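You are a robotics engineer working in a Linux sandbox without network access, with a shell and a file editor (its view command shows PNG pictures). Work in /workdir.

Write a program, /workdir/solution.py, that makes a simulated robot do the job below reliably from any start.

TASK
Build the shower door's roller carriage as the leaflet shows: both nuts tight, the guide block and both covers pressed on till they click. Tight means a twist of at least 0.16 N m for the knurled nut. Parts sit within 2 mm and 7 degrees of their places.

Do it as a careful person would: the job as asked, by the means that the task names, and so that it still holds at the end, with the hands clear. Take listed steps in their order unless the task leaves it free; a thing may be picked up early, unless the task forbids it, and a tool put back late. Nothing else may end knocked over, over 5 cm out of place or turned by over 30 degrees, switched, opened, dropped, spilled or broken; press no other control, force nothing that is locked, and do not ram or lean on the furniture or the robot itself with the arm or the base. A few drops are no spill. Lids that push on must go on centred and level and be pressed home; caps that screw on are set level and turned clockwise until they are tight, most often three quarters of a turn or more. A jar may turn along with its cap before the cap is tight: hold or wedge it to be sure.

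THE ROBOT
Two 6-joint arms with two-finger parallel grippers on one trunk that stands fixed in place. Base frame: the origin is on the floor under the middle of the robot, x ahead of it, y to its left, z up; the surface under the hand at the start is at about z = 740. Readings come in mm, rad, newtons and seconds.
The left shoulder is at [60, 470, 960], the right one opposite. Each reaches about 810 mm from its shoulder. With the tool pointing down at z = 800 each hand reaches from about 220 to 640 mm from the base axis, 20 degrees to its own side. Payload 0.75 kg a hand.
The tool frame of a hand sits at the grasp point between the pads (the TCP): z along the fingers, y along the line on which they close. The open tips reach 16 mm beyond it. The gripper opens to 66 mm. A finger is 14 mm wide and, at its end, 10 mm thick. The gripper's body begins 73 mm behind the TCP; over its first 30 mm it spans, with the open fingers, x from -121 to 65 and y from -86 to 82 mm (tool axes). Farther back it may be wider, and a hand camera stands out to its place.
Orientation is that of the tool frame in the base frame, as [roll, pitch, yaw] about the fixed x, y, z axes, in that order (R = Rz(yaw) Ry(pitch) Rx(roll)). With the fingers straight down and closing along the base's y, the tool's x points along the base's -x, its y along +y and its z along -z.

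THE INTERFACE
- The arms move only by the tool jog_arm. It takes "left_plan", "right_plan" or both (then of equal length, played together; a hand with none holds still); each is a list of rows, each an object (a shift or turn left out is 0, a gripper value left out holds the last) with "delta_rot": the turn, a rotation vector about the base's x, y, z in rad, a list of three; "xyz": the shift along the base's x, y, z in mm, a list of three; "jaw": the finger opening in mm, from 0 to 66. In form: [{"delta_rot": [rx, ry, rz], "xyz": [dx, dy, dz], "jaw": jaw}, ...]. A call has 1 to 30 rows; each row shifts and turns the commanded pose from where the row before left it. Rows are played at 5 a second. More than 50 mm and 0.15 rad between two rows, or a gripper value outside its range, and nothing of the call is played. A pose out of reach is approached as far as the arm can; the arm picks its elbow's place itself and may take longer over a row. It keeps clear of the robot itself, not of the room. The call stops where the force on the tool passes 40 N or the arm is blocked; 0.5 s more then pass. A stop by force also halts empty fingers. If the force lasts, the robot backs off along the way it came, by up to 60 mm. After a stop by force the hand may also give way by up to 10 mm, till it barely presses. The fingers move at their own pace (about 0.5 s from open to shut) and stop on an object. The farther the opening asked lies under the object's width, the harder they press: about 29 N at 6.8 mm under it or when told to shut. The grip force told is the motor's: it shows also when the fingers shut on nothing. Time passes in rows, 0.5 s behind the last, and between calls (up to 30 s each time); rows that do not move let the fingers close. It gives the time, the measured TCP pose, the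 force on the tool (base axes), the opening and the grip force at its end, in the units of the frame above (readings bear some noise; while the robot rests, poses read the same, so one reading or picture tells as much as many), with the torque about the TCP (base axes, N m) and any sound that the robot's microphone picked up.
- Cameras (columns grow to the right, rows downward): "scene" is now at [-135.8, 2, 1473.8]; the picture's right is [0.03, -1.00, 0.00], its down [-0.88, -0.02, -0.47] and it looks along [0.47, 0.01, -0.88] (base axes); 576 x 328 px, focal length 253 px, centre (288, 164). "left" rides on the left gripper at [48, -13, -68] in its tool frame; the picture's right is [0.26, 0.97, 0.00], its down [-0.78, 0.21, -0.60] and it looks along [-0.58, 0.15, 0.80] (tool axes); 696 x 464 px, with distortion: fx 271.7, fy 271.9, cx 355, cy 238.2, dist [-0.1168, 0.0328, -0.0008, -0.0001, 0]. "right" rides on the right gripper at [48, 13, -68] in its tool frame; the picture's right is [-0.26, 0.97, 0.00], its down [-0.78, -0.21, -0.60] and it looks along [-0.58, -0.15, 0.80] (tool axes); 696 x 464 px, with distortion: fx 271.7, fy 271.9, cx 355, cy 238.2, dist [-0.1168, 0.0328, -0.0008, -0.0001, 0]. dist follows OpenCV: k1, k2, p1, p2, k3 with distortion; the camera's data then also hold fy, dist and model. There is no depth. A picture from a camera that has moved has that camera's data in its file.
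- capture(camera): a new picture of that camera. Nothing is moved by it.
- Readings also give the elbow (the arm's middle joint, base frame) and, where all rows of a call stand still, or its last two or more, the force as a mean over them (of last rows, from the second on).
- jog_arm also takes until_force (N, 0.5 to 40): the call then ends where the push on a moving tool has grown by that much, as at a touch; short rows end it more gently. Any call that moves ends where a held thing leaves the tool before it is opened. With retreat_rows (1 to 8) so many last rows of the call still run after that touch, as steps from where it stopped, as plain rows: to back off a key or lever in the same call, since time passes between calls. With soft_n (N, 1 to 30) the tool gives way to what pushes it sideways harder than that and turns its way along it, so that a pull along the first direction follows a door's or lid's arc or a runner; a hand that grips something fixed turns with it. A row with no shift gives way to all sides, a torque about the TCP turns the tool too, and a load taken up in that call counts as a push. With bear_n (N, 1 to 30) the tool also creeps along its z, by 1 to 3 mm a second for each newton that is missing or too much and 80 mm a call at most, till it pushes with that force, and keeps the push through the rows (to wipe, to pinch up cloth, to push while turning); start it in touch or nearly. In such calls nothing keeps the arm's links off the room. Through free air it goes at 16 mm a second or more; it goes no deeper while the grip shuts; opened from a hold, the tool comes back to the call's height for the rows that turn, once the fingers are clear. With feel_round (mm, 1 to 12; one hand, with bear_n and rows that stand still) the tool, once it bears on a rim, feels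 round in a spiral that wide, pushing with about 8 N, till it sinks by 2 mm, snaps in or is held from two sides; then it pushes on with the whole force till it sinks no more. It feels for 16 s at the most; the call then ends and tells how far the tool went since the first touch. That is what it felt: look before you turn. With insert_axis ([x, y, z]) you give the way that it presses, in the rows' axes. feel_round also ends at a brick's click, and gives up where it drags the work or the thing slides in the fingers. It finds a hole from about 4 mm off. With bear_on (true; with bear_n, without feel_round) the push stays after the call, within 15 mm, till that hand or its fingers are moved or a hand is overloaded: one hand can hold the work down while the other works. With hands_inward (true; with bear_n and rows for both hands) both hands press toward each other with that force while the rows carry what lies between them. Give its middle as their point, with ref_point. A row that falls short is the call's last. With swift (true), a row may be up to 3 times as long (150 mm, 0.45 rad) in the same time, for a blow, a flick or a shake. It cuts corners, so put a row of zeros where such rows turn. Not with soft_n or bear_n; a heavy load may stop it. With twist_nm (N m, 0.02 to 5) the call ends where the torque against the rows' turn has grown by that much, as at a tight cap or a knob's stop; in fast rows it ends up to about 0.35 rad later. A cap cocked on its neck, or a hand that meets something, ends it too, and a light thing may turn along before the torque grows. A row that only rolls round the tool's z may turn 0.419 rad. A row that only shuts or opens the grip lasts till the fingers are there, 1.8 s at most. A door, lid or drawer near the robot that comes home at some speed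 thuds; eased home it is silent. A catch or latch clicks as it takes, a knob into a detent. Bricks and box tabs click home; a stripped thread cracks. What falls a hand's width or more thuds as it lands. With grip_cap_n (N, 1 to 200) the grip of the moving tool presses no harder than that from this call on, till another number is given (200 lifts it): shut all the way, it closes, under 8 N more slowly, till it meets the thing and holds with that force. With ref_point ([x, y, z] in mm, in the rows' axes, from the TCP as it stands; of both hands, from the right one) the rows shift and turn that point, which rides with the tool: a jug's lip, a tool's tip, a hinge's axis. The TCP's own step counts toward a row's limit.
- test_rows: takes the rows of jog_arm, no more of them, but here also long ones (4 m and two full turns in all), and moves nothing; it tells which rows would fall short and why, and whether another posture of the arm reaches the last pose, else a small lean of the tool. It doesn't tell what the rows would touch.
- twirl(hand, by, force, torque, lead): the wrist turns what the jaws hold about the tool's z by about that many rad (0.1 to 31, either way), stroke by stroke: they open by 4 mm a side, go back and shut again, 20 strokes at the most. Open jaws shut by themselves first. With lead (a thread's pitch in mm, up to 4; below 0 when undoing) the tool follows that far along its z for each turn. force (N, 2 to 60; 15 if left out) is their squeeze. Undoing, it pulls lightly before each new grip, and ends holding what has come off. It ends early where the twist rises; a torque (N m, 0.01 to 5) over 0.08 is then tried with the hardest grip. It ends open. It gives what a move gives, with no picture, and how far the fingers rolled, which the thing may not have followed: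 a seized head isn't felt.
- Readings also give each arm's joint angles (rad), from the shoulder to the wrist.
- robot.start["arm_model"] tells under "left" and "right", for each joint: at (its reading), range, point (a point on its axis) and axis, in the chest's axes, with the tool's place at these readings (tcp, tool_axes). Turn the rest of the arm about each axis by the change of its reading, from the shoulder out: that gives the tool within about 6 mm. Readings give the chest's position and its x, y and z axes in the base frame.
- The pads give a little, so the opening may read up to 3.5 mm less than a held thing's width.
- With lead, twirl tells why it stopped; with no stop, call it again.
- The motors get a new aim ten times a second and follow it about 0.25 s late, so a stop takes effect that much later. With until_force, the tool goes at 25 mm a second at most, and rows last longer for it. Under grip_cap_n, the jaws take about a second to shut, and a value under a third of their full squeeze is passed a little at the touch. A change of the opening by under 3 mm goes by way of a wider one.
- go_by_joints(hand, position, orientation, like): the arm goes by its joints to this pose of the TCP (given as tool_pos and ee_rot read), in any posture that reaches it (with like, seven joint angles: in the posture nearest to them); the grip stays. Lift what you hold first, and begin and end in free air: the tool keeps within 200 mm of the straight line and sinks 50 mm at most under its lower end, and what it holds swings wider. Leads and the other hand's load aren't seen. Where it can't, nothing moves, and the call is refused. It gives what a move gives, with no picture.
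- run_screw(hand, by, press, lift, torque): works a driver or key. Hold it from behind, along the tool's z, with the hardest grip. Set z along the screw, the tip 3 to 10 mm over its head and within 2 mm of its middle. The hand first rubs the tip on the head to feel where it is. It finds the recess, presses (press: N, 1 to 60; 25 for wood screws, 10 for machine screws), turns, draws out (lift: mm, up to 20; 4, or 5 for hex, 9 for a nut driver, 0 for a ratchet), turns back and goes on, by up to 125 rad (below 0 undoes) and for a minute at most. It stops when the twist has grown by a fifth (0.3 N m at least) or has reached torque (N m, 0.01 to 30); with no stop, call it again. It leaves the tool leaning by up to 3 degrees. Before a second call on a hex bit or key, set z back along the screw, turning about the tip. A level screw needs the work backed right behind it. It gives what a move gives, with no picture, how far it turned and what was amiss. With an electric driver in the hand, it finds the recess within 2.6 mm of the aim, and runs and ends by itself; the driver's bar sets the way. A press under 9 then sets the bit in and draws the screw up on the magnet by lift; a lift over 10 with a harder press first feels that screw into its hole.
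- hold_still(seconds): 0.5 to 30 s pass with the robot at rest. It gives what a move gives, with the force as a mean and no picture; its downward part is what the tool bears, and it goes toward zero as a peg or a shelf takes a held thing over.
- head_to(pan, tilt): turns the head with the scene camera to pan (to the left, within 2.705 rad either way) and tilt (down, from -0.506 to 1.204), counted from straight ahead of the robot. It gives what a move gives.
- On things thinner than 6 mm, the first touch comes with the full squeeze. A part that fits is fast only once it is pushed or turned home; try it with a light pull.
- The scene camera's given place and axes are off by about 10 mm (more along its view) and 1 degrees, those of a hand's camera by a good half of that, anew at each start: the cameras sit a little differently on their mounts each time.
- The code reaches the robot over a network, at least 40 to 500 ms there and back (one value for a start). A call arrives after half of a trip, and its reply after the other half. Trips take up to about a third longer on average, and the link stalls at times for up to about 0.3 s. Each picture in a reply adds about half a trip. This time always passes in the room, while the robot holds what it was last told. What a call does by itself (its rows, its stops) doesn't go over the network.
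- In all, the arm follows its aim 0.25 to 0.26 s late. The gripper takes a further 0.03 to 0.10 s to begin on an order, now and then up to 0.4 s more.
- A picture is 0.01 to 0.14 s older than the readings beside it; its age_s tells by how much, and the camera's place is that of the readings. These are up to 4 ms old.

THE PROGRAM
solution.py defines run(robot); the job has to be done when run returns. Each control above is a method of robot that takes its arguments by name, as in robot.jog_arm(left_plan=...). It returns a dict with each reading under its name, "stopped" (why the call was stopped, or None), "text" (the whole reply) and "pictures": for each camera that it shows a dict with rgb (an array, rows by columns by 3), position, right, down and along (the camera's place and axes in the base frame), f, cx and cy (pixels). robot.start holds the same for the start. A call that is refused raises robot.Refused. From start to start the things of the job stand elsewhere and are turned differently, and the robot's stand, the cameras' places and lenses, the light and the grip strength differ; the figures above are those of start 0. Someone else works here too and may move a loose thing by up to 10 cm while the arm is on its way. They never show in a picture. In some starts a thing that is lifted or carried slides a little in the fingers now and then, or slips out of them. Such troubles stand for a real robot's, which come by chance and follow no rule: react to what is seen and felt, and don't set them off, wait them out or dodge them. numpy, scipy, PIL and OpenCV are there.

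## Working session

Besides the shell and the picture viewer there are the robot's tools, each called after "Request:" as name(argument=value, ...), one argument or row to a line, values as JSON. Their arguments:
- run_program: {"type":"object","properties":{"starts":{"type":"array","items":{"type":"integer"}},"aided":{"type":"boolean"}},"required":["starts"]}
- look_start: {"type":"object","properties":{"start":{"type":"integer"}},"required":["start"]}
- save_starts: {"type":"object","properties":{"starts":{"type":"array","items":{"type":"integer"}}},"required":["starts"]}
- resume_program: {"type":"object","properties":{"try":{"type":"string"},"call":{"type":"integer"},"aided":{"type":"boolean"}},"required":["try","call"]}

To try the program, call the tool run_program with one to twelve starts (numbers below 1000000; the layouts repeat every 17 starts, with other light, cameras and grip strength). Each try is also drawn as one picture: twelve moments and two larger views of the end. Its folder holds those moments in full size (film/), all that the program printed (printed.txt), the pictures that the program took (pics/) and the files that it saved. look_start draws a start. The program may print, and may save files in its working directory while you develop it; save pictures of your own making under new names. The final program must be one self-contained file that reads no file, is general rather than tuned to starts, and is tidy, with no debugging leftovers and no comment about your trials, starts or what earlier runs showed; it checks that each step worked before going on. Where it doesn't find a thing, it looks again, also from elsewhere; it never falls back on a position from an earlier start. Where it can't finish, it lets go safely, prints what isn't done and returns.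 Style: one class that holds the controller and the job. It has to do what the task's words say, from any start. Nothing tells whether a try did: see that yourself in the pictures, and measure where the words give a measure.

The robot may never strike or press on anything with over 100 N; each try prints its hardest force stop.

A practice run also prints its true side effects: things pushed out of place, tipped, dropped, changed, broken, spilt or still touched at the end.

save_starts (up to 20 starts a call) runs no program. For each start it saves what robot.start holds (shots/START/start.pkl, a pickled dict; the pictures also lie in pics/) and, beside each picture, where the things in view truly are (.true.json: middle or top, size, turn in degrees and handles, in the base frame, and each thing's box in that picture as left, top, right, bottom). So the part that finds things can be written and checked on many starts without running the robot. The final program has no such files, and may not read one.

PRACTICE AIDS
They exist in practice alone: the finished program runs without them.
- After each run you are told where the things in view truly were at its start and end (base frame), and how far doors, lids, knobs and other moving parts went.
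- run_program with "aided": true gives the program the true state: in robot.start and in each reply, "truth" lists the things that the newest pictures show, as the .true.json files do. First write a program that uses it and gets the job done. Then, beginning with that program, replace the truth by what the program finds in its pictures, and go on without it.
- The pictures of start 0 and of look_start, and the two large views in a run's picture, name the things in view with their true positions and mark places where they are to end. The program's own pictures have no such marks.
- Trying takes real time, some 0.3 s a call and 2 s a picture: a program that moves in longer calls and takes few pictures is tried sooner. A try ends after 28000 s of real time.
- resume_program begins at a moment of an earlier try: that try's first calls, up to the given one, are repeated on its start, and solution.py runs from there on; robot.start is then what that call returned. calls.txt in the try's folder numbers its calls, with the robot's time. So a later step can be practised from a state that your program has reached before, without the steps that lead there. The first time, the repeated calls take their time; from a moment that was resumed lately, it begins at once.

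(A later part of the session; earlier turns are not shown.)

```bash
cd /workdir/dev; cat p1_geom.py
```

```text
"""Builds the shower door's roller carriage with two soft arms and their hand cameras.

Lengths are in mm and angles in rad. A pose is a 4 x 4 matrix. The arms are calibrated
against the plate and the parts, and every grasp and fit is measured anew from close by.
"""
from functools import lru_cache
from itertools import islice, product
from types import SimpleNamespace

import cv2
import numpy as np
from scipy.spatial.transform import Rotation

TABLE = 740.0
WORK_AREA = ((140.0, 720.0), (-520.0, 520.0))
# Where a hand looks at its half of the table: x, y and lean.
SURVEY = ((290.0, 320.0, -0.2), (385.0, 320.0, 0.0), (505.0, 320.0, 0.22),
          (505.0, 110.0, 0.22), (385.0, 100.0, 0.0), (290.0, 100.0, -0.2))
CRUISE = 830.0
LEANS = (0.0, 0.12, 0.24, 0.36, 0.48, 0.6, -0.24, -0.36, -0.48, -0.6, -0.72)
HANDS = ("left", "right")
UP = np.array([0.0, 0.0, 1.0])

# The arms, and the front, underside and top of the slab they stand on.
SLAB_FRONT, SLAB_LOW, SLAB_TOP = 180.0, 770.0, 834.0
SHOULDER = {"left": np.array([60.0, 470.0, 960.0]), "right": np.array([60.0, -470.0, 960.0])}
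UPPER_ARM = np.array([60.0, 0.0, 300.0])
FOREARM = 300.0
WRIST_TO_TCP = 199.8
REACH = 597.0
CAMERA_AT = np.array([47.5, 12.5, -68.0])
CAMERA_TURN = np.radians([14.85, 36.65])
STIFFNESS = np.array([75.0, 100.0, 150.0, 10.0, 12.0, 3.0])
# How far a joint's command leads the joint against friction, and on average against weight.
FRICTION = np.array([0.003, 0.020, 0.007, 0.003, 0.004, 0.004])
SAG = np.array([-0.001, -0.022, -0.005, 0.0, 0.001, -0.001])
JOINT_STEP = np.array([0.0006, 0.0012, 0.0015, 0.002, 0.002, 0.005])

# How far off the arm's model may be: joint zeros, the arm's stand, the camera's shift and turn.
MODEL_DOUBT = np.array([0.02, 0.02, 0.025, 0.05, 0.05, 0.05] + [3.0] * 3 + [0.4] * 3 + [0.004] * 3)

# A finger in the tool frame, with y counted from its pad.
OPEN = 66.0
TIP = 16.0
PAD_MIDDLE = 3.0
FINGER_EDGES = np.array([[14.17, 14.19, -12.0], [8.98, 0.3, 16.44], [-0.97, -0.07, 15.56],
                         [-23.33, 6.17, -45.0]])
FINGER_HULLS = (
    np.array([[9.7, -0.6, 17.0], [-1.6, -0.6, 16.3], [15.3, 14.8, -11.5], [18.0, 21.0, -25.0],
              [-28.0, 6.0, -55.0], [-36.0, 9.0, -72.0], [20.0, 25.0, -60.0], [24.0, 3.0, -40.0]]),
    np.array([[17.0, 18.0, -21.0], [20.0, 30.0, -26.0], [22.0, 36.0, -34.0], [20.0, 42.0, -52.0],
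              [-12.0, 52.0, -72.0], [-30.0, 9.0, -72.0], [22.0, 5.0, -32.0], [15.0, 5.0, -60.0]]))

FINGER_END = np.array([(x, y, z) for x in (-5.0, 10.0) for y, z in ((0.0, 16.0), (8.0, 16.0), (13.0, -5.0))])
BODY = np.array([(x, y, z) for x, wide, z in ((-121.0, 25.0, -89.0), (-90.0, 25.0, -89.0), (-60.0, 30.0, -80.0),
                                              (-28.0, 86.0, -73.0), (28.0, 86.0, -73.0), (48.0, 30.0, -60.0),
                                              (66.0, 30.0, -70.0))
                 for y in np.linspace(-wide, wide, 7)])

# The parts: radius and height; how many flat sides they have; how high above their foot the
# fingertips end; the foot's height where it meets its post and where it is home; how far it
# may be turned to and fro there; two rings (radii) on the top whose colours tell it from the
# others; and the circles (radius, height) and walls (radius, from, to) that show as edges.
PARTS = {
    "plate": SimpleNamespace(radius=29.0, height=10.0, sides=2, tips=2.5),
    "block": SimpleNamespace(
        radius=11.0, height=26.0, sides=4, tips=12.0, mouth=22.0, seat=10.0, wiggle=0.05,
        band=(1.0, 8.0), core=(0.0, 3.0), circles=[], walls=[]),
    "ring": SimpleNamespace(
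        radius=9.6, height=10.0, sides=0, tips=2.2, mouth=56.0, seat=10.0, wiggle=0.25,
        band=(6.7, 8.6), core=(0.0, 4.0),
        circles=[(9.7, 10.0), (5.5, 10.0), (9.7, 0.0)], walls=[(9.7, 0.0, 10.0)]),
    "bearing": SimpleNamespace(
        radius=14.5, height=14.0, sides=0, tips=3.5, mouth=56.0, seat=20.0, wiggle=0.25,
        band=(10.2, 11.2), core=(6.8, 8.0),
        circles=[(14.35, 14.0), (12.25, 14.0), (9.05, 14.0), (5.67, 14.0)], walls=[(14.5, 0.0, 14.0)]),
    "wheel": SimpleNamespace(
        radius=27.8, height=18.0, sides=0, tips=1.8, mouth=34.0, seat=18.0, wiggle=0.25,
        band=(14.0, 25.0), core=(0.0, 10.0), circles=[(27.8, 18.0), (12.0, 18.0)], walls=[]),
    "nut": SimpleNamespace(
        radius=13.5, height=14.0, sides=0, tips=4.5, mouth=56.0, seat=34.0, wiggle=0.25,
        band=(6.0, 12.0), core=(0.0, 2.5), circles=[(13.5, 14.0), (4.03, 14.0)], walls=[(13.5, 4.0, 14.0)]),
    "cover": SimpleNamespace(
        radius=17.5, height=21.0, sides=0, tips=9.0, mouth=48.0, seat=38.5, wiggle=0.0,
        band=(2.0, 14.0), core=(0.0, 3.0), circles=[(16.35, 20.0)], walls=[(17.5, 0.0, 19.0)]),
}
STEPS = ("block", "ring", "bearing", "wheel", "nut", "cover")
SNAPPING = ("block", "cover")
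# What the sightings of a loose part must add up to for it to count as found.
FOUND = 0.35

# The nut: where its thread takes, the pitch, the fingertips' height and the wrist's angles in a
# stroke, and the twist (N m, with the joint's friction) of a nut that is home and of a tight one.
THREAD_TOP, PITCH = 42.0, 1.25
STROKE_TIPS, STROKE = 41.5, (-2.75, 2.25)
TWIST_HOME, TWIST_TIGHT = 0.13, 0.23

# The plate, in a frame under its middle with x along its length.
PLATE_HALF = (85.0, 29.0)
PLATE_TOP = 10.0
AXLES = ((-52.0, 0.0), (52.0, 0.0))
SHANK_TOP, AXLE_TOP = 34.0, 56.0
PEG, PEG_TOP = (0.0, -16.9), 22.0


# ---------------------------------------------------------------- poses and kinematics

def extent(kind):
    """The radius of the circle round a part."""
    return PARTS[kind].radius * (np.sqrt(2) if kind == "block" else 1.0)


def places_for(kind):
    return (PEG,) if kind == "block" else AXLES


def pose_of(position=(0.0, 0.0, 0.0), rotation=None):
    pose = np.eye(4)
    pose[:3, 3] = position
    if rotation is not None:
        pose[:3, :3] = rotation
    return pose


def turn(vector):
    return Rotation.from_rotvec(vector).as_matrix()


def rot_y(angle):
    c, s = np.cos(angle), np.sin(angle)
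    return np.array([[c, 0.0, s], [0.0, 1.0, 0.0], [-s, 0.0, c]])


def rot_z(angle):
    c, s = np.cos(angle), np.sin(angle)
    return np.array([[c, -s, 0.0], [s, c, 0.0], [0.0, 0.0, 1.0]])


def wrap(angle, period=2 * np.pi):
    return (angle + period / 2) % period - period / 2


def heading(vector):
    return np.arctan2(vector[1], vector[0])


def distance(pose, other):
    """How far two poses lie apart on the table."""
    return np.linalg.norm(pose[:2, 3] - other[:2, 3])


def raised(pose, height):
    return nudged(pose, height * UP)


def level(pose, height=TABLE):
    """The pose set upright at this height."""
    return pose_of((*pose[:2, 3], height), rot_z(heading(pose[:, 0])))


def apply(pose, points):
    return np.asarray(points, float) @ pose[:3, :3].T + pose[:3, 3]


def nudged(pose, step):
    """The pose shifted by step[:3] and turned about its own origin by step[3:], if given."""
    rotation = pose[:3, :3] if len(step) == 3 else turn(step[3:]) @ pose[:3, :3]
    return pose_of(pose[:3, 3] + step[:3], rotation)


def drawn_back(tool, height):
    """The tool's pose drawn back along its fingers until it is this much higher."""
    return nudged(tool, tool[:3, 2] * height / tool[2, 2])


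def difference(pose, origin):
    """The step that nudges origin to pose."""
    rotation = Rotation.from_matrix(pose[:3, :3] @ origin[:3, :3].T)
    return np.r_[pose[:3, 3] - origin[:3, 3], rotation.as_rotvec()]


def pointing_down(yaw, lean=0.0):
    """Tool axes with the camera facing along yaw and the fingers leaning the same way."""
    return rot_z(yaw) @ rot_y(np.pi - lean)


def forward(hand, q):
    upper = rot_z(q[0]) @ rot_y(q[1])
    fore = upper @ rot_y(q[2])
    tool = fore @ rot_z(q[3]) @ rot_y(q[4]) @ rot_z(q[5])
    reach = upper @ UPPER_ARM + FOREARM * fore[:, 2] + WRIST_TO_TCP * tool[:, 2]
    return pose_of(SHOULDER[hand] + reach, tool)


def wrist_of(hand, pose):
    return pose[:3, 3] - WRIST_TO_TCP * pose[:3, 2] - SHOULDER[hand]


def inverse(hand, pose):
    wrist = wrist_of(hand, pose)
    upper, kink = np.linalg.norm(UPPER_ARM), np.arctan2(UPPER_ARM[0], UPPER_ARM[2])
    cosine = (wrist @ wrist - upper ** 2 - FOREARM ** 2) / (2 * upper * FOREARM)
    bend = np.arccos(np.clip(cosine, -1.0, 1.0))
    lift = (np.arctan2(np.hypot(*wrist[:2]), wrist[2])
            - np.arctan2(FOREARM * np.sin(bend), upper + FOREARM * np.cos(bend)))
    rest = (rot_z(heading(wrist)) @ rot_y(lift + bend)).T @ pose[:3, :3]
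    return np.array([heading(wrist), lift - kink, bend + kink, heading(rest[:, 2]),
                     np.arccos(rest[2, 2]), np.arctan2(rest[2, 1], -rest[2, 0])])


def jacobian(hand, q):
    here = forward(hand, q)
    return np.column_stack([difference(forward(hand, q + step), here) / 1e-5
                            for step in 1e-5 * np.eye(6)])


def drawn_mount(hand):
    """Where the hand's camera is meant to sit in the tool frame."""
    side = -1 if hand == "left" else 1
    axes = rot_z(np.pi / 2 + side * CAMERA_TURN[0]) @ turn((-CAMERA_TURN[1], 0.0, 0.0))
    return pose_of(CAMERA_AT * (1, side, 1), axes)


def gap_for(kind):
    """How far the fingers open to go round a part."""
    return min(OPEN, 2 * PARTS[kind].radius + 16.0)


def grasp_pose(kind, pose, yaw, lean):
    """The tool's pose when it holds a part that stands at this pose."""
    axes = pointing_down(yaw, lean)
    tips = PARTS[kind].tips + 5.0 * abs(np.sin(lean))
    return pose_of(pose[:3, 3] + tips * UP - axes @ (PAD_MIDDLE, 0.0, TIP), axes)


def between_pads(pose):
    """A part's pose in the tool frame once the pads have centred it and squared it up."""
    up = pose[:3, 2] * (1, 0, 1) / np.hypot(pose[0, 2], pose[2, 2])
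    axes = np.column_stack([np.cross((0.0, 1.0, 0.0), up), (0.0, 1.0, 0.0), up])
    return pose_of(pose[:3, 3] * (1, 0, 1), axes)


def off_slab(points):
    """The least gap between these points and the slab."""
    return np.max([points[:, 0] - SLAB_FRONT, SLAB_LOW - points[:, 2], points[:, 2] - SLAB_TOP], axis=0).min()


def best(options):
    """The option with the highest score, or None."""
    return max(filter(None, options), key=lambda option: option.score, default=None)
```

```bash
cd /workdir/dev; cat p2_vision.py
```

```text
# ---------------------------------------------------------------- pictures

def project(view, points):
    local = (np.asarray(points) - view.pose[:3, 3]) @ view.pose[:3, :3]
    depth = np.maximum(local[..., 2], 1.0)
    x, y = local[..., 0] / depth, local[..., 1] / depth
    k1, k2, p1, p2, k3 = view.dist
    r = x * x + y * y
    gain = 1 + r * (k1 + r * (k2 + r * k3))
    bent = np.stack([x * gain + 2 * p1 * x * y + p2 * (r + 2 * x * x),
                     y * gain + p1 * (r + 2 * y * y) + 2 * p2 * x * y], -1)
    return np.clip(bent * view.focal + view.centre, -5000.0, 5000.0)


def sample(image, pixels):
    grid = np.asarray(pixels, np.float32)
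    rows = grid.reshape(-1, grid.shape[-2], 2)
    values = cv2.remap(image, rows[..., 0], rows[..., 1], cv2.INTER_LINEAR)
    return values.reshape(grid.shape[:-1] + image.shape[2:])


def shows(view, points):
    """Which points lie in the picture and not behind the fingers or what they hold."""
    return sample(view.free, project(view, points)) > 0.99


def mask_out(view, corners):
    """Marks the convex body with these corners as hiding what lies behind it."""
    share = np.linspace(0.0, 1.0, 5)[:, None, None, None]
    points = (corners[:, None] * share + corners[None] * (1 - share)).reshape(-1, 3)
    cv2.fillConvexPoly(view.free, cv2.convexHull(np.round(project(view, points)).astype(np.int32)), 0.0)


def finger_points(points, opening, side):
    return (points + (0.0, opening / 2, 0.0)) * (1, side, 1)


@lru_cache
def hand_points(opening):
    """Points all over the fingers and the hand's body, in the tool frame."""
    share = np.linspace(0.0, 0.5, 4)[:, None, None, None]
    finger = np.vstack([(hull[:, None] * share + hull[None] * (1 - share)).reshape(-1, 3)
                        for hull in FINGER_HULLS + (FINGER_END,)])
    finger = np.unique(finger.round(), axis=0)
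    return np.vstack([finger_points(finger, opening, -1), finger_points(finger, opening, 1), BODY])


def line(start, end, count, margin=0.12):
    """Points on a straight edge, each row a position and a tangent."""
    start, run = np.array(start, float), np.subtract(end, start)
    share = np.linspace(margin, 1 - margin, count)[:, None]
    return np.hstack([start + share * run, np.tile(run / np.linalg.norm(run), (count, 1))])


def circle(middle, radius, height, count=None):
    angle = np.linspace(0, 2 * np.pi, count or int(12 + 1.5 * radius), endpoint=False)
    c, s = np.cos(angle), np.sin(angle)
    return np.column_stack([middle[0] + radius * c, middle[1] + radius * s, height + 0 * c,
                            -s, c, 0 * c])


def wall(middle, radius, low, high, eye):
    """The two outlines of an upright cylinder as seen from eye."""
    to_eye = eye[:2] - middle
    spread = np.arccos(min(1.0, radius / np.linalg.norm(to_eye)))
    feet = [middle + radius * rot_z(heading(to_eye) + side * spread)[:2, 0] for side in (-1, 1)]
    count = int(2 + (high - low) / 4)
    return np.vstack([line((*foot, low), (*foot, high), count) for foot in feet])


def rectangle(middle, half_x, half_y, height, spacing):
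    corners = np.array([(-1, -1), (1, -1), (1, 1), (-1, 1), (-1, -1)]) * (half_x, half_y) + middle
    lengths = np.linalg.norm(np.diff(corners, axis=0), axis=1)
    return np.vstack([line((*a, height), (*b, height), int(2 + length / spacing), min(0.25, 2.5 / length))
                      for a, b, length in zip(corners, corners[1:], lengths)])


def square_walls(middle, half, low, high, eye):
    """The two outlines of an upright square post as seen from eye, and its near foot."""
    corners = np.array([(-1, -1), (1, -1), (1, 1), (-1, 1)]) * half + middle
    bearing = wrap(heading((corners - eye[:2]).T) - heading(middle - eye[:2]))
    edges = [line((*corners[i], low), (*corners[i], high), int(2 + (high - low) / 4))
             for i in (bearing.argmin(), bearing.argmax())]
    edges += [line((*a, low), (*b, low), int(2 + half / 2)) for a, b in zip(corners, np.roll(corners, 1, 0))
              if (eye[:2] - (a + b) / 2) @ (a + b - 2 * middle) > 0]
    return np.vstack(edges)


def unhidden(edges, solids, eye):
    """Drops the edge points that upright cylinders (middle, radius, from, to) hide from eye."""
    ray = eye - edges[:, :3]
    keep = np.ones(len(edges), bool)
    for middle, radius, low, high in solids:
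        first = np.maximum((low - edges[:, 2]) / ray[:, 2], 0.0)
        last = (high - 0.3 - edges[:, 2]) / ray[:, 2]
        off = edges[:, :2] - middle
        nearest = -(off * ray[:, :2]).sum(1) / ((ray[:, :2] ** 2).sum(1) + 1e-9)
        nearest = np.minimum(np.maximum(nearest, first), last)
        keep &= (last < first) | (np.linalg.norm(off + nearest[:, None] * ray[:, :2], axis=1) > radius - 0.3)
    return edges[keep]


def part_shape(kind, eye, middle=(0.0, 0.0), foot=0.0):
    """The edges and the solids of a part."""
    part, middle = PARTS[kind], np.array(middle)
    top = foot + part.height
    if kind == "block":
        edges = [rectangle(middle, part.radius - 0.3, part.radius - 0.3, top - 0.3, 3.0),
                 square_walls(middle, part.radius - 0.3, foot + 0.3, top, eye)]
        return edges, [(middle, part.radius, foot, top - 0.5)]
    edges = [circle(middle, radius, foot + height) for radius, height in part.circles]
    edges += [wall(middle, radius, foot + low, foot + high, eye) for radius, low, high in part.walls]
    top = foot + part.circles[0][1]
    if kind == "wheel":
        return edges, [(middle, part.radius, foot, top - 4.0)]
    return edges, [(middle, part.radius, foot, top)]


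def part_outline(kind):
    def outline(eye):
        edges, solids = part_shape(kind, eye)
        return unhidden(np.vstack(edges), solids, eye)
    return outline


def peg_outline(eye):
    return np.vstack([rectangle(np.array(PEG), 2.65, 2.65, PEG_TOP, 4.0),
                      square_walls(np.array(PEG), 3.87, PLATE_TOP, PEG_TOP - 2.0, eye)])


def plate_outline(fitted=(), peg=True):
    """The outline of the plate with the fitted parts, given as (kind, middle, foot)."""
    def outline(eye):
        edges = [rectangle(np.zeros(2), PLATE_HALF[0] - 1.3, PLATE_HALF[1] - 1.3, PLATE_TOP, 6.0)]
        edges += [peg_outline(eye)] if peg else []
        solids = []
        for axle in np.array(AXLES):
            edges += [wall(axle, 4.75, PLATE_TOP, SHANK_TOP, eye), circle(axle, 4.75, PLATE_TOP),
                      circle(axle, 4.75, SHANK_TOP), wall(axle, 3.75, SHANK_TOP + 4.0, AXLE_TOP, eye),
                      circle(axle, 2.8, AXLE_TOP)]
            solids += [(axle, 4.75, PLATE_TOP, SHANK_TOP), (axle, 3.75, SHANK_TOP, AXLE_TOP)]
        for kind, middle, foot in fitted:
            more_edges, more_solids = part_shape(kind, eye, middle, foot)
            edges, solids = edges + more_edges, solids + more_solids
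        return unhidden(np.vstack(edges), solids, eye)
    return outline


def finger_outline(opening):
    pieces = []
    for side in (-1, 1):
        corners = finger_points(FINGER_EDGES, opening, side)
        for start, end, count in zip(corners, corners[1:], (14, 8, 20)):
            pieces.append(line(start, end, count) * (1, 1, 1, -side, -side, -side))
    return np.vstack(pieces)


def edge_normals(view, points, tangents):
    pixels = project(view, points)
    along = project(view, points + 0.05 * tangents) - pixels
    along /= np.linalg.norm(along, axis=1, keepdims=True) + 1e-12
    return pixels, along[:, ::-1] * (1, -1)


def find_edges(view, pixels, normals, span, rising=False):
    """Offset along each normal of the strongest edge within span pixels, and its strength."""
    steps = np.arange(-span - 0.5, span + 0.51, 0.5)
    across = pixels[:, None] + normals[:, None] * steps[:, None]
    along = normals[:, None, ::-1] * (-1, 1)
    profile = sum(sample(view.image, across + k * along) for k in (-1, 0, 1)) / 3
    slope, steps = profile[:, 2:] - profile[:, :-2], steps[1:-1]
    slope = slope.mean(-1) if rising else np.linalg.norm(slope, axis=-1)
    peak = np.argmax(slope * (1 - 0.4 * (steps / span) ** 2), axis=1)
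    inner = np.clip(peak, 1, len(steps) - 2)
    a, b, c = (slope[np.arange(len(peak)), inner + k] for k in (-1, 0, 1))
    offset = steps[inner] + 0.5 * np.clip(0.5 * (a - c) / np.minimum(a - 2 * b + c, -1e-6), -1, 1)
    return offset, np.where(peak == inner, b, 0.0)


def fit_outline(view, outline, guess, doubt, spans=(4, 2.5, 1.5, 1.5), start=None, rising=False):
    """Fits a thing's pose to the edges in a picture, given a guess and its six standard errors.

    Gives the pose, what the picture tells about it (information matrix), the share of the
    outline that is in view, and the share of that which lies on an edge.
    """
    pose = guess if start is None else start
    prior = np.diag(1 / np.square(doubt))
    for span in spans:
        edges = outline(apply(np.linalg.inv(pose), view.pose[:3, 3]))
        seen = shows(view, apply(pose, edges[:, :3]))
        if seen.sum() < 8:
            return SimpleNamespace(pose=pose, information=np.zeros((6, 6)), seen=0.0, match=0.0)
        local = edges[seen, :3]
        pixels, normals = edge_normals(view, apply(pose, local), edges[seen, 3:] @ pose[:3, :3].T)
        offset, strength = find_edges(view, pixels, normals, span, rising)
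        found = pixels + normals * offset[:, None]
        trust = np.clip((strength - 4.0) / 8.0, 0.0, 1.0) / 0.4 ** 2
        for scale in (span / 2, span / 3, span / 4):
            points = apply(pose, local)
            pixels = project(view, points)
            miss = ((found - pixels) * normals).sum(1)
            slope = np.column_stack([((project(view, points + 0.01 * axis) - pixels) * normals).sum(1)
                                     for axis in np.eye(3)]) / 0.01
            slope = np.hstack([slope, np.cross(points - pose[:3, 3], slope)])
            weighted = slope.T * trust / (1 + (miss / scale) ** 2)
            information = weighted @ slope
            pull = weighted @ miss - prior @ difference(pose, guess)
            pose = nudged(pose, np.linalg.solve(information + prior, pull))
    match = np.mean((np.abs(miss) < 0.9) & (strength > 8.0))
    return SimpleNamespace(pose=pose, information=information, seen=seen.mean(), match=match)


def shift_scores(view, edges, pose, shifts, rising=False):
    """For each shift of a thing, how strong the edges are that its outline then lies on."""
    points = apply(pose, edges[:, :3])
    _, normals = edge_normals(view, points, edges[:, 3:] @ pose[:3, :3].T)
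    soft = cv2.GaussianBlur(np.sqrt(view.image), (0, 0), 1.5 if rising else 0.8)
    normals *= 3.0 if rising else 1.2
    scores = []
    for batch in np.array_split(shifts, 1 + len(shifts) // 4000):
        pixels = project(view, points + batch[:, None])
        step = sample(soft, pixels + normals) - sample(soft, pixels - normals)
        step = step.mean(-1) if rising else np.linalg.norm(step, axis=-1)
        free = sample(view.free, pixels) > 0.99
        scores.append((np.clip(step, -3.0, 3.0) * free).sum(1) / (free.sum(1) + 0.2 * len(points)))
    return np.concatenate(scores)


def grid(*axes):
    return np.stack(np.meshgrid(*axes, indexing="ij"), -1)


def top_view(view, height, step, radius=330.0):
    """The table around the camera as seen from straight above: colours, what shows, places."""
    axes = [np.arange(max(low, min(at, high) - radius), min(high, max(at, low) + radius), step)
            for (low, high), at in zip(WORK_AREA, view.pose[:2, 3])]
    places = grid(*axes, [TABLE + height])[:, :, 0]
    pixels = project(view, places)
    near = np.linalg.norm(places[..., :2] - view.pose[:2, 3], axis=-1) < radius
    return sample(view.image, pixels), near & (sample(view.free, pixels) > 0.99), places


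def warmth(colours):
    return np.log((colours[..., 0] + 6.0) / (colours[..., 2] + 6.0))


def wood_colour(view):
    """The typical colour of the table top in this picture."""
    colours = view.image[view.free > 0.99][::7]
    return np.median(colours[warmth(colours) >= np.percentile(warmth(colours), 50)], axis=0)


def find_plate(view):
    """Rough poses of the plate, up to half a turn: the best grey rectangles on the wood."""
    step = 2.5
    colours, valid, places = top_view(view, PLATE_TOP, step)
    grey = np.clip((warmth(view.wood) - warmth(colours) - 0.1) / 0.2, 0.0, 1.0)
    lit = colours.mean(-1) > 0.35 * view.wood.mean()
    plate_like = ((grey * lit - 0.4) * valid).astype(np.float32)
    wood_like = ((0.4 - np.maximum(grey, ~lit)) * valid).astype(np.float32)
    spots = grid(*[np.arange(-46, 47) * step] * 2)
    yaws, scores = np.arange(0.0, np.pi, 0.1), []
    for yaw in yaws:
        outside = (np.abs(spots @ rot_z(yaw)[:2, :2]) - PLATE_HALF).max(-1)
        body, rim = outside < 0, (outside > 2) & (outside < 16)
        scores.append(sum(cv2.filter2D(image, -1, np.float32(area / area.sum()), borderType=cv2.BORDER_CONSTANT)
                          for image, area in ((plate_like, body), (wood_like, rim))))
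    chosen = np.argmax(scores, axis=0)
    return [pose_of((*places[index][:2], TABLE), rot_z(yaws[chosen[index]]))
            for index in peaks(np.max(scores, axis=0), 0.3, 21)[:3]]


def roundness(colours, valid, radii):
    """For each radius, a map of how well a circle around each pixel lies on edges."""
    soft = cv2.GaussianBlur(colours, (0, 0), 0.7)
    gx, gy = cv2.Sobel(soft, -1, 0, 1) / 8, cv2.Sobel(soft, -1, 1, 0) / 8
    weight = cv2.erode(np.float32(valid), np.ones((5, 5))) / ((gx * gx + gy * gy).sum(-1) + 6.0 ** 2)
    straight, diagonal = (gx * gx - gy * gy).sum(-1) * weight, 2 * (gx * gy).sum(-1) * weight
    maps = {}
    for radius in radii:
        x, y = np.moveaxis(grid(*[np.arange(-int(radius) - 4, int(radius) + 5)] * 2), -1, 0)
        out = np.hypot(x, y) + 1e-9
        band = np.exp(-0.5 * (out - radius) ** 2)
        band /= band.sum() * out ** 2
        maps[radius] = (cv2.filter2D(straight, -1, np.float32(band * (x * x - y * y)))
                        + cv2.filter2D(diagonal, -1, np.float32(band * 2 * x * y)))
    return maps


def peaks(score, least, apart):
    """Indices of the local maxima above least, best first."""
    highest = cv2.dilate(score, np.ones((apart, apart)))
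    found = np.argwhere((score >= highest) & (score > least))
    return [tuple(i) for i in found[np.argsort(-score[tuple(found.T)])]]


def tint(view, pose, inner, outer, height):
    """Lightness, warmth and redness of a level ring on a thing, relative to the wood."""
    points = apply(pose, np.vstack([circle((0, 0), radius, height, 24)[:, :3]
                                    for radius in np.linspace(inner, outer, 3)]))
    seen = shows(view, points)
    if seen.sum() < 10:
        return np.full(3, np.nan)
    r, g, b = np.log((sample(view.image, project(view, points[seen])) + 6.0) / (view.wood + 6.0)).T
    return np.median([(r + g + b) / 3, r - b, r - g], axis=1)


def looks_like(view, kind, pose):
    """Whether the colours on the top of a thing at this pose are those of this kind of part."""
    part = PARTS[kind]
    light, warm, red = tint(view, pose, *part.band, part.height)
    core_light, core_warm, core_red = tint(view, pose, *part.core, part.height)
    if kind == "nut":
        return (core_light < min(-0.4, light - 0.35) and core_warm > 0.1
                and not looks_like(view, "bearing", pose))
    return {"block": warm < -0.45 and red < -0.3,
            "ring": light < -0.15 and warm < 0.2 and red > -0.3,
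            "bearing": red > core_red + 0.09 and core_light > -0.6,
            "wheel": light > 0.05 and warm < -0.15 and core_light < light - 0.25,
            "cover": max(warm, core_warm) < -0.12 and red > -0.3}[kind]


def on_wood(view, pose, radius):
    light, warm, red = tint(view, pose, radius + 10.0, radius + 20.0, 0.0)
    return -1.0 < light < 0.45 and abs(warm) < 0.25 and abs(red) < 0.15


def best_shift(view, outline, guesses, reach):
    """The one of these poses, shifted by up to reach, at which an outline best lies on edges."""
    steps = np.arange(-reach, reach + 0.1, 0.8)
    shifts = grid(steps, steps, [0.0]).reshape(-1, 3)
    edges = outline(apply(np.linalg.inv(guesses[0]), view.pose[:3, 3]))
    scores = np.array([shift_scores(view, edges, guess, shifts) for guess in guesses])
    guess, shift = np.unravel_index(scores.argmax(), scores.shape)
    return nudged(guesses[guess], shifts[shift])


def fit_part(view, kind, guess, reach, sink=1.0):
    """Fits an upright part that stands up to reach from the guess."""
    outline = part_outline(kind)
    guess = best_shift(view, outline, [guess], reach)
    doubt = (3.0, 3.0, sink, 0.002, 0.002, 0.15 if kind == "block" else 0.002)
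    return fit_outline(view, outline, guess, doubt, spans=(2.5, 2, 1.5, 1.5))


def find_parts(view):
    """The loose parts in a picture, best first, each as a fit with its kind."""
    height = 14.0
    colours, valid, places = top_view(view, height, 1.0)
    maps = roundness(colours, valid, {PARTS[kind].circles[0][0] for kind in STEPS if PARTS[kind].circles})
    relative = np.log((colours + 6.0) / (view.wood + 6.0))
    teal = np.float32(valid & (relative[..., 0] - relative[..., 1] < -0.3))
    eye, found = view.pose[:3, 3], []
    for kind in STEPS:
        part = PARTS[kind]
        score = maps[part.circles[0][0]] if part.circles else cv2.GaussianBlur(teal, (0, 0), 8.0)
        for index in peaks(score, 0.2, 21)[:8]:
            top = eye + (places[index] - eye) * (eye[2] - TABLE - part.height) / (eye[2] - TABLE - height)
            yaws, reach = ([0.0], 3.2) if part.circles else (np.arange(6) * np.pi / 12, 12.0)
            fit = max((fit_part(view, kind, pose_of((*top[:2], TABLE), rot_z(yaw)), reach) for yaw in yaws),
                      key=lambda fit: fit.match)
            if (fit.seen > 0.7 and fit.match > 0.5 and looks_like(view, kind, fit.pose)
                    and on_wood(view, fit.pose, part.radius)):
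                fit.kind = kind
                found.append(fit)
    found.sort(key=lambda fit: -fit.match - 0.02 * PARTS[fit.kind].radius)
    return [fit for i, fit in enumerate(found)
            if all(distance(fit.pose, better.pose) > 22.0 for better in found[:i])]
```

```bash
cd /workdir/dev; sed -n 1,480p p3_job.py
```

```text
class Unfinished(Exception):
    """A step that could not be done."""


class CarriageBuilder:
    """Drives both arms and builds the carriage."""

    def __init__(self, robot):
        self.robot = robot
        self.arms = [SimpleNamespace(hand=hand, mount=drawn_mount(hand), model=np.zeros(15),
                                     sag=SAG.copy(), adrift=True, held=None) for hand in HANDS]
        self.clicked = False
        self.take_readings(robot.start)
        for arm in self.arms:
            arm.command = arm.read
        self.plate = None
        self.front = None
        self.last_seen = None
        self.loose = []
        self.fitted = []
        self.sightings = []

    # ------------------------------------------------------------ the arms' model

    def take_readings(self, reply):
        self.reply = reply
        self.clicked |= any(sound in str(reply.get("heard")) for sound in ("snap", "click"))
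        for arm in self.arms:
            axes = Rotation.from_euler("xyz", reply[f"{arm.hand}_ee_rot"]).as_matrix()
            arm.read = pose_of(reply[f"{arm.hand}_tool_pos"], axes)
            arm.q = inverse(arm.hand, arm.read)
            arm.opening = reply[f"{arm.hand}_width"]
            arm.twist = reply[f"{arm.hand}_moment"][2]

    def tool(self, arm, q=None, model=None):
        """The true pose of the tool at these joint readings."""
        q, model = arm.q if q is None else q, arm.model if model is None else model
        return nudged(forward(arm.hand, q + model[:6]), model[6:9])

    def tip(self, arm):
        """Where the held part's foot is, or else the TCP."""
        return (self.tool(arm) @ arm.held.pose if arm.held else self.tool(arm))[:3, 3]

    def camera(self, arm, q, model=None):
        model = arm.model if model is None else model
        return self.tool(arm, q, model) @ nudged(np.eye(4), model[9:]) @ arm.mount

    def joints(self, arm, pose):
        """The joint readings at which the tool truly has this pose."""
        return inverse(arm.hand, nudged(pose, -arm.model[6:9])) - arm.model[:6]

    def reaches(self, arm, pose):
        q = self.joints(arm, pose)
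        stretch = np.linalg.norm(wrist_of(arm.hand, nudged(pose, -arm.model[6:9])))
        return (240.0 < stretch < REACH - 3.0 and q[1] < 1.15 and q[2] > 0.4 and abs(q[3]) < 1.2
                and 0.3 < q[4] < 2.1 and abs(q[5]) < 2.65)

    def within_reach(self, arm, pose):
        """The pose, drawn level towards the shoulder as far as the arm needs."""
        wrist = wrist_of(arm.hand, nudged(pose, -arm.model[6:9]))
        out = np.hypot(*wrist[:2])
        room = np.clip(out, 200.0, np.sqrt(REACH ** 2 - wrist[2] ** 2))
        return nudged(pose, np.r_[wrist[:2] * (room / out - 1), 0.0])

    def outward(self, arm, pose):
        return heading(pose[:3, 3] - SHOULDER[arm.hand])

    def load(self, arm, force):
        """What the joints' commands must gain for the tool to push down with this force."""
        return force * jacobian(arm.hand, arm.q + arm.model[:6])[2] * -1e-3 / STIFFNESS

    # ------------------------------------------------------------ moving

    def commanded(self, arm):
        return inverse(arm.hand, arm.command)

    def play(self, arm, commands, jaw=None, rest=3, most_turn=0.145):
        """Sends the arm through these commanded joint angles and lets it rest for some rows.

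        Tells whether it was stopped on the way.
        """
        rows = []
        for command in commands + commands[-1:] * rest:
            pose = forward(arm.hand, command)
            step = difference(pose, arm.command)
            count = int(max(np.linalg.norm(step[:3]) / 48.0, np.linalg.norm(step[3:]) / most_turn)) + 1
            rows += [{"xyz": list(step[:3] / count), "delta_rot": list(step[3:] / count)}] * count
            arm.command = pose
        if jaw is not None:
            rows = [dict(row, jaw=float(np.clip(jaw, 0.0, OPEN))) for row in rows]
        for first in range(0, len(rows), 30):
            self.take_readings(self.robot.jog_arm(**{f"{arm.hand}_plan": rows[first:first + 30]}))
            if self.reply["stopped"] or "out of reach" in self.reply["text"]:
                arm.command, arm.adrift = arm.read, True
                self.anchor(arm)
                return True
        return False

    def anchor(self, arm):
        """Sets the command to where the arm is, if it is not known exactly."""
        if arm.adrift:
            pose, angles = arm.read, self.reply[f"{arm.hand}_joint angles"]
            try:
                self.take_readings(self.robot.go_by_joints(
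                    hand=arm.hand, position=list(pose[:3, 3]), like=angles,
                    orientation=list(Rotation.from_matrix(pose[:3, :3]).as_euler("xyz"))))
            except self.robot.Refused:
                return
            arm.command, arm.adrift = pose, False

    def follow(self, arm, poses, jaw=None, pace=40.0, free=True):
        """Moves the tool along straight lines, leading each joint by what its friction takes.

        Tells whether it was stopped on the way.
        """
        command, at, commands = self.commanded(arm), arm.q, []
        start, origin = self.tool(arm), arm.q
        run = np.zeros(6)
        for pose in poses:
            goal = self.joints(arm, pose)
            step = difference(pose, start)
            count = int(max(np.linalg.norm(step[:3]) / pace, np.abs(goal - origin).max() / 0.12,
                            np.linalg.norm(step[3:]) / 0.12)) + 1
            for share in np.arange(1, count + 1) / count:
                axes = self.tool(arm, origin + share * (goal - origin))[:3, :3]
                q = self.joints(arm, pose_of(start[:3, 3] + share * step[:3], axes))
                moving = np.abs(q - at) > JOINT_STEP
                if not commands:
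                    commands.append(np.where(moving, self.edge_of_slip(arm, q > at), command))
                run = np.where(moving, np.where(run * (q - at) > 0, run, 0.0) + q - at, run)
                command = np.where(moving, q + arm.sag + np.sign(q - at) * FRICTION, command)
                at = np.where(moving, q, at)
                commands.append(command)
            start, origin = pose, goal
        stopped = self.play(arm, commands, jaw)
        if free and not stopped:
            arm.sag += 0.5 * np.where(np.abs(run) > 0.015, np.clip(at - arm.q, -0.03, 0.03), 0.0)
        return stopped

    def edge_of_slip(self, arm, rising):
        """The commands at which the joints are just about to turn up or down."""
        command, rest = self.commanded(arm), arm.q + arm.sag
        return np.where(rising, np.maximum(command, rest + 0.75 * FRICTION),
                        np.minimum(command, rest - 0.75 * FRICTION))

    def ease(self, arm, points, force=0.0):
        """Moves the tip through these nearby points by the shoulder and the wrist alone,
        and then pushes down."""
        used = [1, 3, 4]
        slope = jacobian(arm.hand, arm.q + arm.model[:6])
        slope = slope[:3] + np.cross(slope[3:].T, self.tip(arm) - self.tool(arm)[:3, 3]).T
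        at, lead, commands = arm.q, np.zeros(6), []
        for point in points:
            q = arm.q.copy()
            q[used] += np.linalg.solve(slope[:, used], point - self.tip(arm))
            moving = np.abs(q - at) > JOINT_STEP
            lead, at = np.where(moving, np.sign(q - at) * FRICTION, lead), np.where(moving, q, at)
            commands.append(at + arm.sag + lead)
        if force:
            commands += [commands[-1] + self.load(arm, share * force) for share in (0.0, 0.33, 0.67, 1.0)]
        self.play(arm, commands)
        if not force:
            arm.sag += 0.3 * np.clip(at - arm.q, -0.008, 0.008)

    def settle(self, arm, point, sideways, upright):
        """Corrects until the tip is this near to the point, sideways and in height."""
        for _ in range(4):
            off = self.tip(arm) - point
            if np.hypot(*off[:2]) < sideways and abs(off[2]) < upright:
                return
            self.ease(arm, [point + off[2] * UP if abs(off[2]) < upright else point])

    def press(self, arm, tool, force):
        """Pushes down with this force towards a tool pose just below."""
        lead = np.clip(self.load(arm, 1.0) * STIFFNESS / 0.1, -1.0, 1.0) * FRICTION
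        start, end = self.commanded(arm), self.joints(arm, tool) + arm.sag + lead + self.load(arm, force)
        count = int(np.abs(end - start).max() / 0.012) + 1
        self.play(arm, [start + (end - start) * share for share in np.arange(1, count + 1) / count])

    def roll(self, arm, angles, pace):
        """Turns the last joint through these angles, counted from where it is commanded."""
        command = self.commanded(arm)
        self.play(arm, [command + angle * np.eye(6)[5] for angle in angles], rest=2, most_turn=pace)

    def set_jaw(self, arm, opening):
        self.play(arm, [self.commanded(arm)], opening, rest=2)

    def travel(self, arm, pose, height, jaw=None):
        """Goes up to this height of the TCP, across, and down to the pose."""
        for other in self.arms:
            if other is not arm:
                self.park(other)
        self.anchor(arm)
        for _ in range(3):
            here, held = self.tool(arm), arm.held
            if min(here[0, 3], pose[0, 3]) < SLAB_FRONT + 65.0:
                height = max(height, SLAB_TOP + 36.0)
            way = [self.within_reach(arm, raised(end, height - end[2, 3]))
                   for end in (here, pose) if end[2, 3] < height - 3.0]
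            stopped = self.follow(arm, way + [self.within_reach(arm, pose)], jaw)
            if not stopped or distance(self.tool(arm), pose) < 25.0 or held and not self.holds(arm):
                return
            height += 25.0

    def park(self, arm):
        rest = pose_of((340.0, np.sign(SHOULDER[arm.hand][1]) * 420.0, 1000.0), pointing_down(0.0))
        for _ in range(3):
            here = self.tool(arm)
            if distance(here, rest) < 40.0 and here[2, 3] > 960.0:
                return
            self.anchor(arm)
            self.follow(arm, [self.within_reach(arm, raised(here, max(0.0, 880.0 - here[2, 3]))), rest])

    # ------------------------------------------------------------ seeing

    def look(self, arm):
        picture = self.robot.capture(camera=arm.hand)["pictures"][arm.hand]
        view = SimpleNamespace(
            arm=arm, q=arm.q, opening=arm.opening, image=np.float32(picture["rgb"]), dist=picture["dist"],
            focal=np.array([picture["f"], picture["fy"]]), centre=np.array([picture["cx"], picture["cy"]]))
        self.prepare(view)
        if arm.held:
            self.measure_held(view)
        return view

    def prepare(self, view):
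        """Gives a view its pose, masks the fingers in it and evens out its brightness."""
        view.pose = view.arm.mount
        view.free = np.pad(np.ones(np.array(view.image.shape[:2]) - 6, np.float32), 3)
        for hull in FINGER_HULLS:
            for side in (-1, 1):
                mask_out(view, finger_points(hull, view.opening, side))
        view.pose = self.camera(view.arm, view.q)
        wood = wood_colour(view)
        view.image, view.wood = view.image * (150.0 / wood.mean()), wood * (150.0 / wood.mean())
        return view

    def measure_mount(self, arm, views):
        """Finds where the camera truly sits on the hand from the fingers' edges."""
        doubt = np.array([6.0, 6.0, 6.0, 0.008, 0.008, 0.008])
        bare = [SimpleNamespace(**{**vars(view), "pose": arm.mount, "free": np.ones_like(view.free)})
                for view in views]
        steps = np.arange(-18.0, 18.1, 1.5)
        shifts = grid(steps, steps, steps).reshape(-1, 3)
        scores = sum(shift_scores(view, finger_outline(view.opening), np.eye(4), shifts, True)
                     for view in bare)
        start = pose_of(shifts[scores.argmax()])
        information, pull = np.diag(doubt ** -2.0), np.zeros(6)
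        for view in bare:
            fit = fit_outline(view, lambda eye: finger_outline(view.opening), np.eye(4), doubt,
                              (6, 4, 2, 2), start, rising=True)
            if fit.match > 0.5:
                information += fit.information
                pull += fit.information @ difference(fit.pose, np.eye(4))
        arm.mount = np.linalg.inv(nudged(np.eye(4), np.linalg.solve(information, pull))) @ arm.mount

    def measure_held(self, view):
        """Measures how the part sits in the fingers and masks it in the view."""
        held, tool = view.arm.held, self.tool(view.arm, view.q)
        local = SimpleNamespace(**{**vars(view), "pose": np.linalg.inv(tool) @ view.pose})
        outline, guess = part_outline(held.kind), held.pose
        steps = np.arange(-4.0, 4.1, 0.5)
        shifts = grid(steps, [-0.5, 0.0, 0.5], steps).reshape(-1, 3)
        scores = shift_scores(local, outline(apply(np.linalg.inv(guess), local.pose[:3, 3])), guess, shifts)
        start = nudged(guess, shifts[np.argmax(scores * (1 - 0.01 * np.linalg.norm(shifts, axis=1)))])
        fit = fit_outline(local, outline, guess, (2.0, 0.5, 0.1, 0.005, 0.005, 0.02), (4, 3, 2, 2), start)
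        if fit.match > 0.4:
            held.pose = fit.pose
        rims = [circle((0, 0), extent(held.kind) + 1.5, z, 12)[:, :3] for z in (-1.0, PARTS[held.kind].height)]
        mask_out(view, apply(tool @ held.pose, np.vstack(rims)))
        return fit

    def view_of(self, arm, target, yaw, lean, away):
        """Goes where the camera sees the target above the fingertips, and looks.

        The yaw is counted from the way the arm reaches out.
        """
        axes = pointing_down(self.outward(arm, target) + yaw, lean)
        seen = apply(pose_of(rotation=axes) @ arm.mount, away * np.array([0.0, -0.34, 0.94]))
        self.travel(arm, pose_of(target[:3, 3] - seen, axes), 850.0, None if arm.held else OPEN)
        return self.look(arm)

    def sweep(self, arm, spots, yaw=0.0, height=930.0):
        """Views of this arm's half of the table."""
        side = np.sign(SHOULDER[arm.hand][1])
        for i, (x, y, lean) in enumerate(spots):
            pose = pose_of((x, side * y, height), pointing_down(side * yaw, lean))
            self.travel(arm, pose, min(height, 880.0), jaw=(OPEN, 25.0, OPEN)[min(i, 2)])
            yield self.look(arm)

    def nearest_arm(self, pose):
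        return min(self.arms, key=lambda arm: distance(pose_of(SHOULDER[arm.hand]), pose))

    def plate_outline(self, rough=False):
        fitted = [(part.kind, part.place, part.foot) for part in self.fitted]
        return plate_outline(fitted, peg=not rough and not fitted)

    def fit_plate(self, view, guess, rough=False):
        """The plate near the guess, or None. Rough allows for a poor model of the arm."""
        doubt = (10.0, 10.0, 10.0, 0.06, 0.06, 0.1) if rough else (3.0, 3.0, 0.7, 0.003, 0.003, 0.05)
        fit = fit_outline(view, self.plate_outline(rough), guess, doubt, (8, 6, 4, 2.5, 2, 2))
        return fit if fit.seen > (0.3 if rough else 0.12) and fit.match > 0.42 else None

    def spot_plate(self, view):
        """Measures the plate near its known place; gives its pose as seen, or None."""
        known = self.plate.pose
        turned = [known @ pose_of(rotation=rot_z(yaw)) for yaw in np.arange(-4, 5) * 0.025]
        guesses = known, best_shift(view, self.plate_outline(), turned, 9.6)
        fits = [fit for fit in (self.fit_plate(view, guess) for guess in guesses) if fit]
        if not fits:
            return None
        pose = max(fits, key=lambda fit: fit.match).pose
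        self.plate.pose = level(pose)
        return pose

    def search_plate(self, view, rough):
        """The plate anywhere in the view, turned the way in which its peg shows best."""
        mark = part_outline("block") if self.fitted else peg_outline
        spot = pose_of((*PEG, PLATE_TOP)) if self.fitted else np.eye(4)
        for guess in find_plate(view):
            ways = [guess, guess @ pose_of(rotation=rot_z(np.pi))]
            fits = [fit for fit in (self.fit_plate(view, way, rough) for way in ways) if fit]
            if fits:
                fit = max(fits, key=lambda fit: fit.match)
                ways = [fit.pose, fit.pose @ pose_of(rotation=rot_z(np.pi))]
                matches = [fit_outline(view, mark, way @ spot, [0.3] * 3 + [0.001] * 3, (1.5,)).match
                           for way in ways]
                fit.pose, fit.sure = ways[np.argmax(matches)], abs(matches[0] - matches[1])
                return fit
        return None

    def recover_plate(self, arm):
        """Looks round for the plate when it is not where it was."""
        for yaw, away in ((0.0, 240.0), (0.9, 240.0), (-0.9, 240.0), (0.4, 300.0), (-0.4, 300.0), (1.7, 200.0)):
            view = self.view_of(arm, self.plate.pose, yaw, 0.0, away)
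            fit = self.search_plate(view, rough=False)
            if fit and fit.seen > 0.5 and fit.sure > 0.15:
                self.plate.pose = level(fit.pose)
                return
            if self.spot_plate(view) is not None:
                return
        raise Unfinished("the plate was not found again")

    def spot_part(self, view, part, reach):
        """Measures a part near its known place; tells whether it is there."""
        if part.kind == "plate":
            found = self.spot_plate(view) is not None
            part.pose = self.on_plate(part.place, 0.0)
            return found
        fit = fit_part(view, part.kind, part.pose, reach, sink=0.03)
        if fit.seen < 0.45 or fit.match < 0.4 or not (part.place or looks_like(view, part.kind, fit.pose)):
            return False
        part.pose = level(fit.pose, part.pose[2, 3])
        return True

    def note_parts(self, view):
        """Adds the parts that show in a view to the list of loose parts; gives (fit, part) pairs."""
        noted = []
        for fit in find_parts(view):
            if self.off_plate(fit.pose[:3, 3]) < 12.0:
                continue
            part = next((part for part in self.loose
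                         if part.kind == fit.kind and distance(part.pose, fit.pose) < 25.0), None)
            if part is None:
                part = SimpleNamespace(kind=fit.kind, place=None, evidence=0.0)
                self.loose.append(part)
            if part.evidence == 0.0:
                part.pose = level(fit.pose)
            away = np.linalg.norm(fit.pose[:3, 3] - view.pose[:3, 3])
            part.evidence += (fit.match - 0.4) * min(1.25, 250.0 / away)
            noted.append((fit, part))
        return noted

    def found(self, kinds=STEPS):
        """The loose parts of these kinds that have been seen well, the surest first."""
        parts = sorted((part for part in self.loose if part.evidence > FOUND), key=lambda part: -part.evidence)
        return [part for i, part in enumerate(parts) if part.kind in kinds
                and all(distance(part.pose, surer.pose) > 18.0 for surer in parts[:i])]

    def search_views(self):
        """Views around where a part was last seen, and then of the whole table from several sides."""
        if self.last_seen is not None:
            near, self.last_seen = self.last_seen, None
            for yaw, away in ((0.0, 230.0), (1.0, 230.0), (-1.0, 230.0), (2.0, 200.0), (-2.0, 200.0)):
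                yield self.view_of(self.nearest_arm(near), near, yaw, 0.0, away)
        for yaw, height in ((-0.7, 900.0), (0.6, 900.0), (-1.5, 880.0)):
            for arm in self.arms:
                yield from self.sweep(arm, SURVEY, yaw, height)

    def search_parts(self, kind, count):
        """Looks round until so many loose parts of this kind are known."""
        views = self.search_views()
        while len(self.found([kind])) < count:
            view = next(views, None)
            if view is None:
                raise Unfinished(f"a {kind} was not found")
            self.note_parts(view)

    # ------------------------------------------------------------ calibration and survey

    def add_sighting(self, view, fit, thing):
        """Keeps a fit, in the camera's own axes, for the calibration."""
        information = fit.information.copy()
        if thing.kind != "plate":
            information[3:], information[:, 3:] = 0.0, 0.0
        ray = fit.pose[:3, 3] - view.pose[:3, 3]
        floor = np.diag([0.7, 0.7, 0.7, 0.018, 0.018, 0.004] if thing.kind == "plate" else [0.3] * 6) ** 2
        floor[:3, :3] += np.outer(ray, ray) * (0.003 if thing.kind == "plate" else 0.02) ** 2
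        information = information @ np.linalg.inv(np.eye(6) + floor @ information)
        axes = np.kron(np.eye(2), view.pose[:3, :3])
        self.sightings.append(SimpleNamespace(
            arm=view.arm, q=view.q, thing=thing, pose=np.linalg.inv(view.pose) @ fit.pose,
            information=axes.T @ information @ axes))

    def calibrate(self):
        """Fits both arms' models and the things' places to all sightings."""
        things = list({id(seen.thing): seen.thing for seen in self.sightings}.values())
        column = {id(arm): 15 * i for i, arm in enumerate(self.arms)}
        column.update({id(thing): 30 + 3 * i for i, thing in enumerate(things)})
        prior = np.r_[MODEL_DOUBT, MODEL_DOUBT, np.tile((100.0, 100.0, 1.0), len(things))] ** -2.0
        for scale in (40.0, 15.0, 6.0, 3.0, 3.0, 3.0):
            normal = np.diag(prior)
            pull = -prior * np.r_[self.arms[0].model, self.arms[1].model, np.zeros(3 * len(things))]
            for seen in self.sightings:
                arm, first = seen.arm, column[id(seen.thing)]
                camera = self.camera(arm, seen.q)
                pose = camera @ seen.pose
                slope = np.zeros((6, len(prior)))
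                for i, step in enumerate(1e-3 * np.diag(MODEL_DOUBT)):
                    moved = self.camera(arm, seen.q, arm.model + step) @ seen.pose
                    slope[:, column[id(arm)] + i] = difference(moved, pose) / step[i]
                slope[(0, 1, 5), (first, first + 1, first + 2)] = -1.0
                miss = difference(seen.thing.pose, pose)
                miss[5] = wrap(miss[5], np.pi)
                axes = np.kron(np.eye(2), camera[:3, :3])
                weight = axes @ seen.information @ axes.T
                seen.miss = np.sqrt(abs(miss @ weight @ miss))
                weight /= 1 + (seen.miss / scale) ** 2
                normal += slope.T @ weight @ slope
                pull += slope.T @ weight @ miss
            step = np.linalg.solve(normal, pull)
            for arm in self.arms:
                arm.model = arm.model + step[column[id(arm)]:][:15]
            for thing in things:
                x, y, yaw = step[column[id(thing)]:][:3]
                thing.pose = nudged(thing.pose, (x, y, 0.0, 0.0, 0.0, yaw))

    def study_plate(self, arm):
        """Looks at the plate from several sides, which shows how the arm's readings are off."""
        views, count = [], 0
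        for yaw, lean, away in ((-1.7, 0.0, 220.0), (-0.9, 0.0, 190.0), (-0.3, -0.25, 200.0),
                                (0.3, 0.25, 200.0), (0.9, 0.0, 190.0), (1.7, 0.0, 220.0),
                                (0.5, 0.0, 260.0), (-0.5, 0.1, 260.0)):
            views.append(self.view_of(arm, self.plate.pose, yaw, lean, away))
            fit = self.search_plate(views[-1], rough=True)
            if fit and distance(fit.pose, self.plate.pose) < 70.0:
                self.plate.votes += fit.sure * np.sign(fit.pose[:3, 0] @ self.plate.pose[:3, 0])
                self.add_sighting(views[-1], fit, self.plate)
                self.calibrate()
                count += 1
            if count >= 5 and len(views) >= 6:
                break
        return views

    def survey(self):
        """Calibrates the cameras and the arms, and finds the plate and the parts."""
        views = []
        for arm in self.arms:
            own = list(self.sweep(arm, SURVEY))
            self.measure_mount(arm, own)
            views += [self.prepare(view) for view in own]
        fits = [fit for fit in (self.search_plate(view, rough=True) for view in views) if fit]
        if not fits:
            fits = islice(filter(None, (self.search_plate(view, rough=True) for view in self.search_views())), 1)
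        fit = max(fits, key=lambda fit: fit.seen * fit.match, default=None)
        if fit is None:
            raise Unfinished("the plate was not found")
        self.plate = SimpleNamespace(kind="plate", pose=level(fit.pose), votes=0.0)
```

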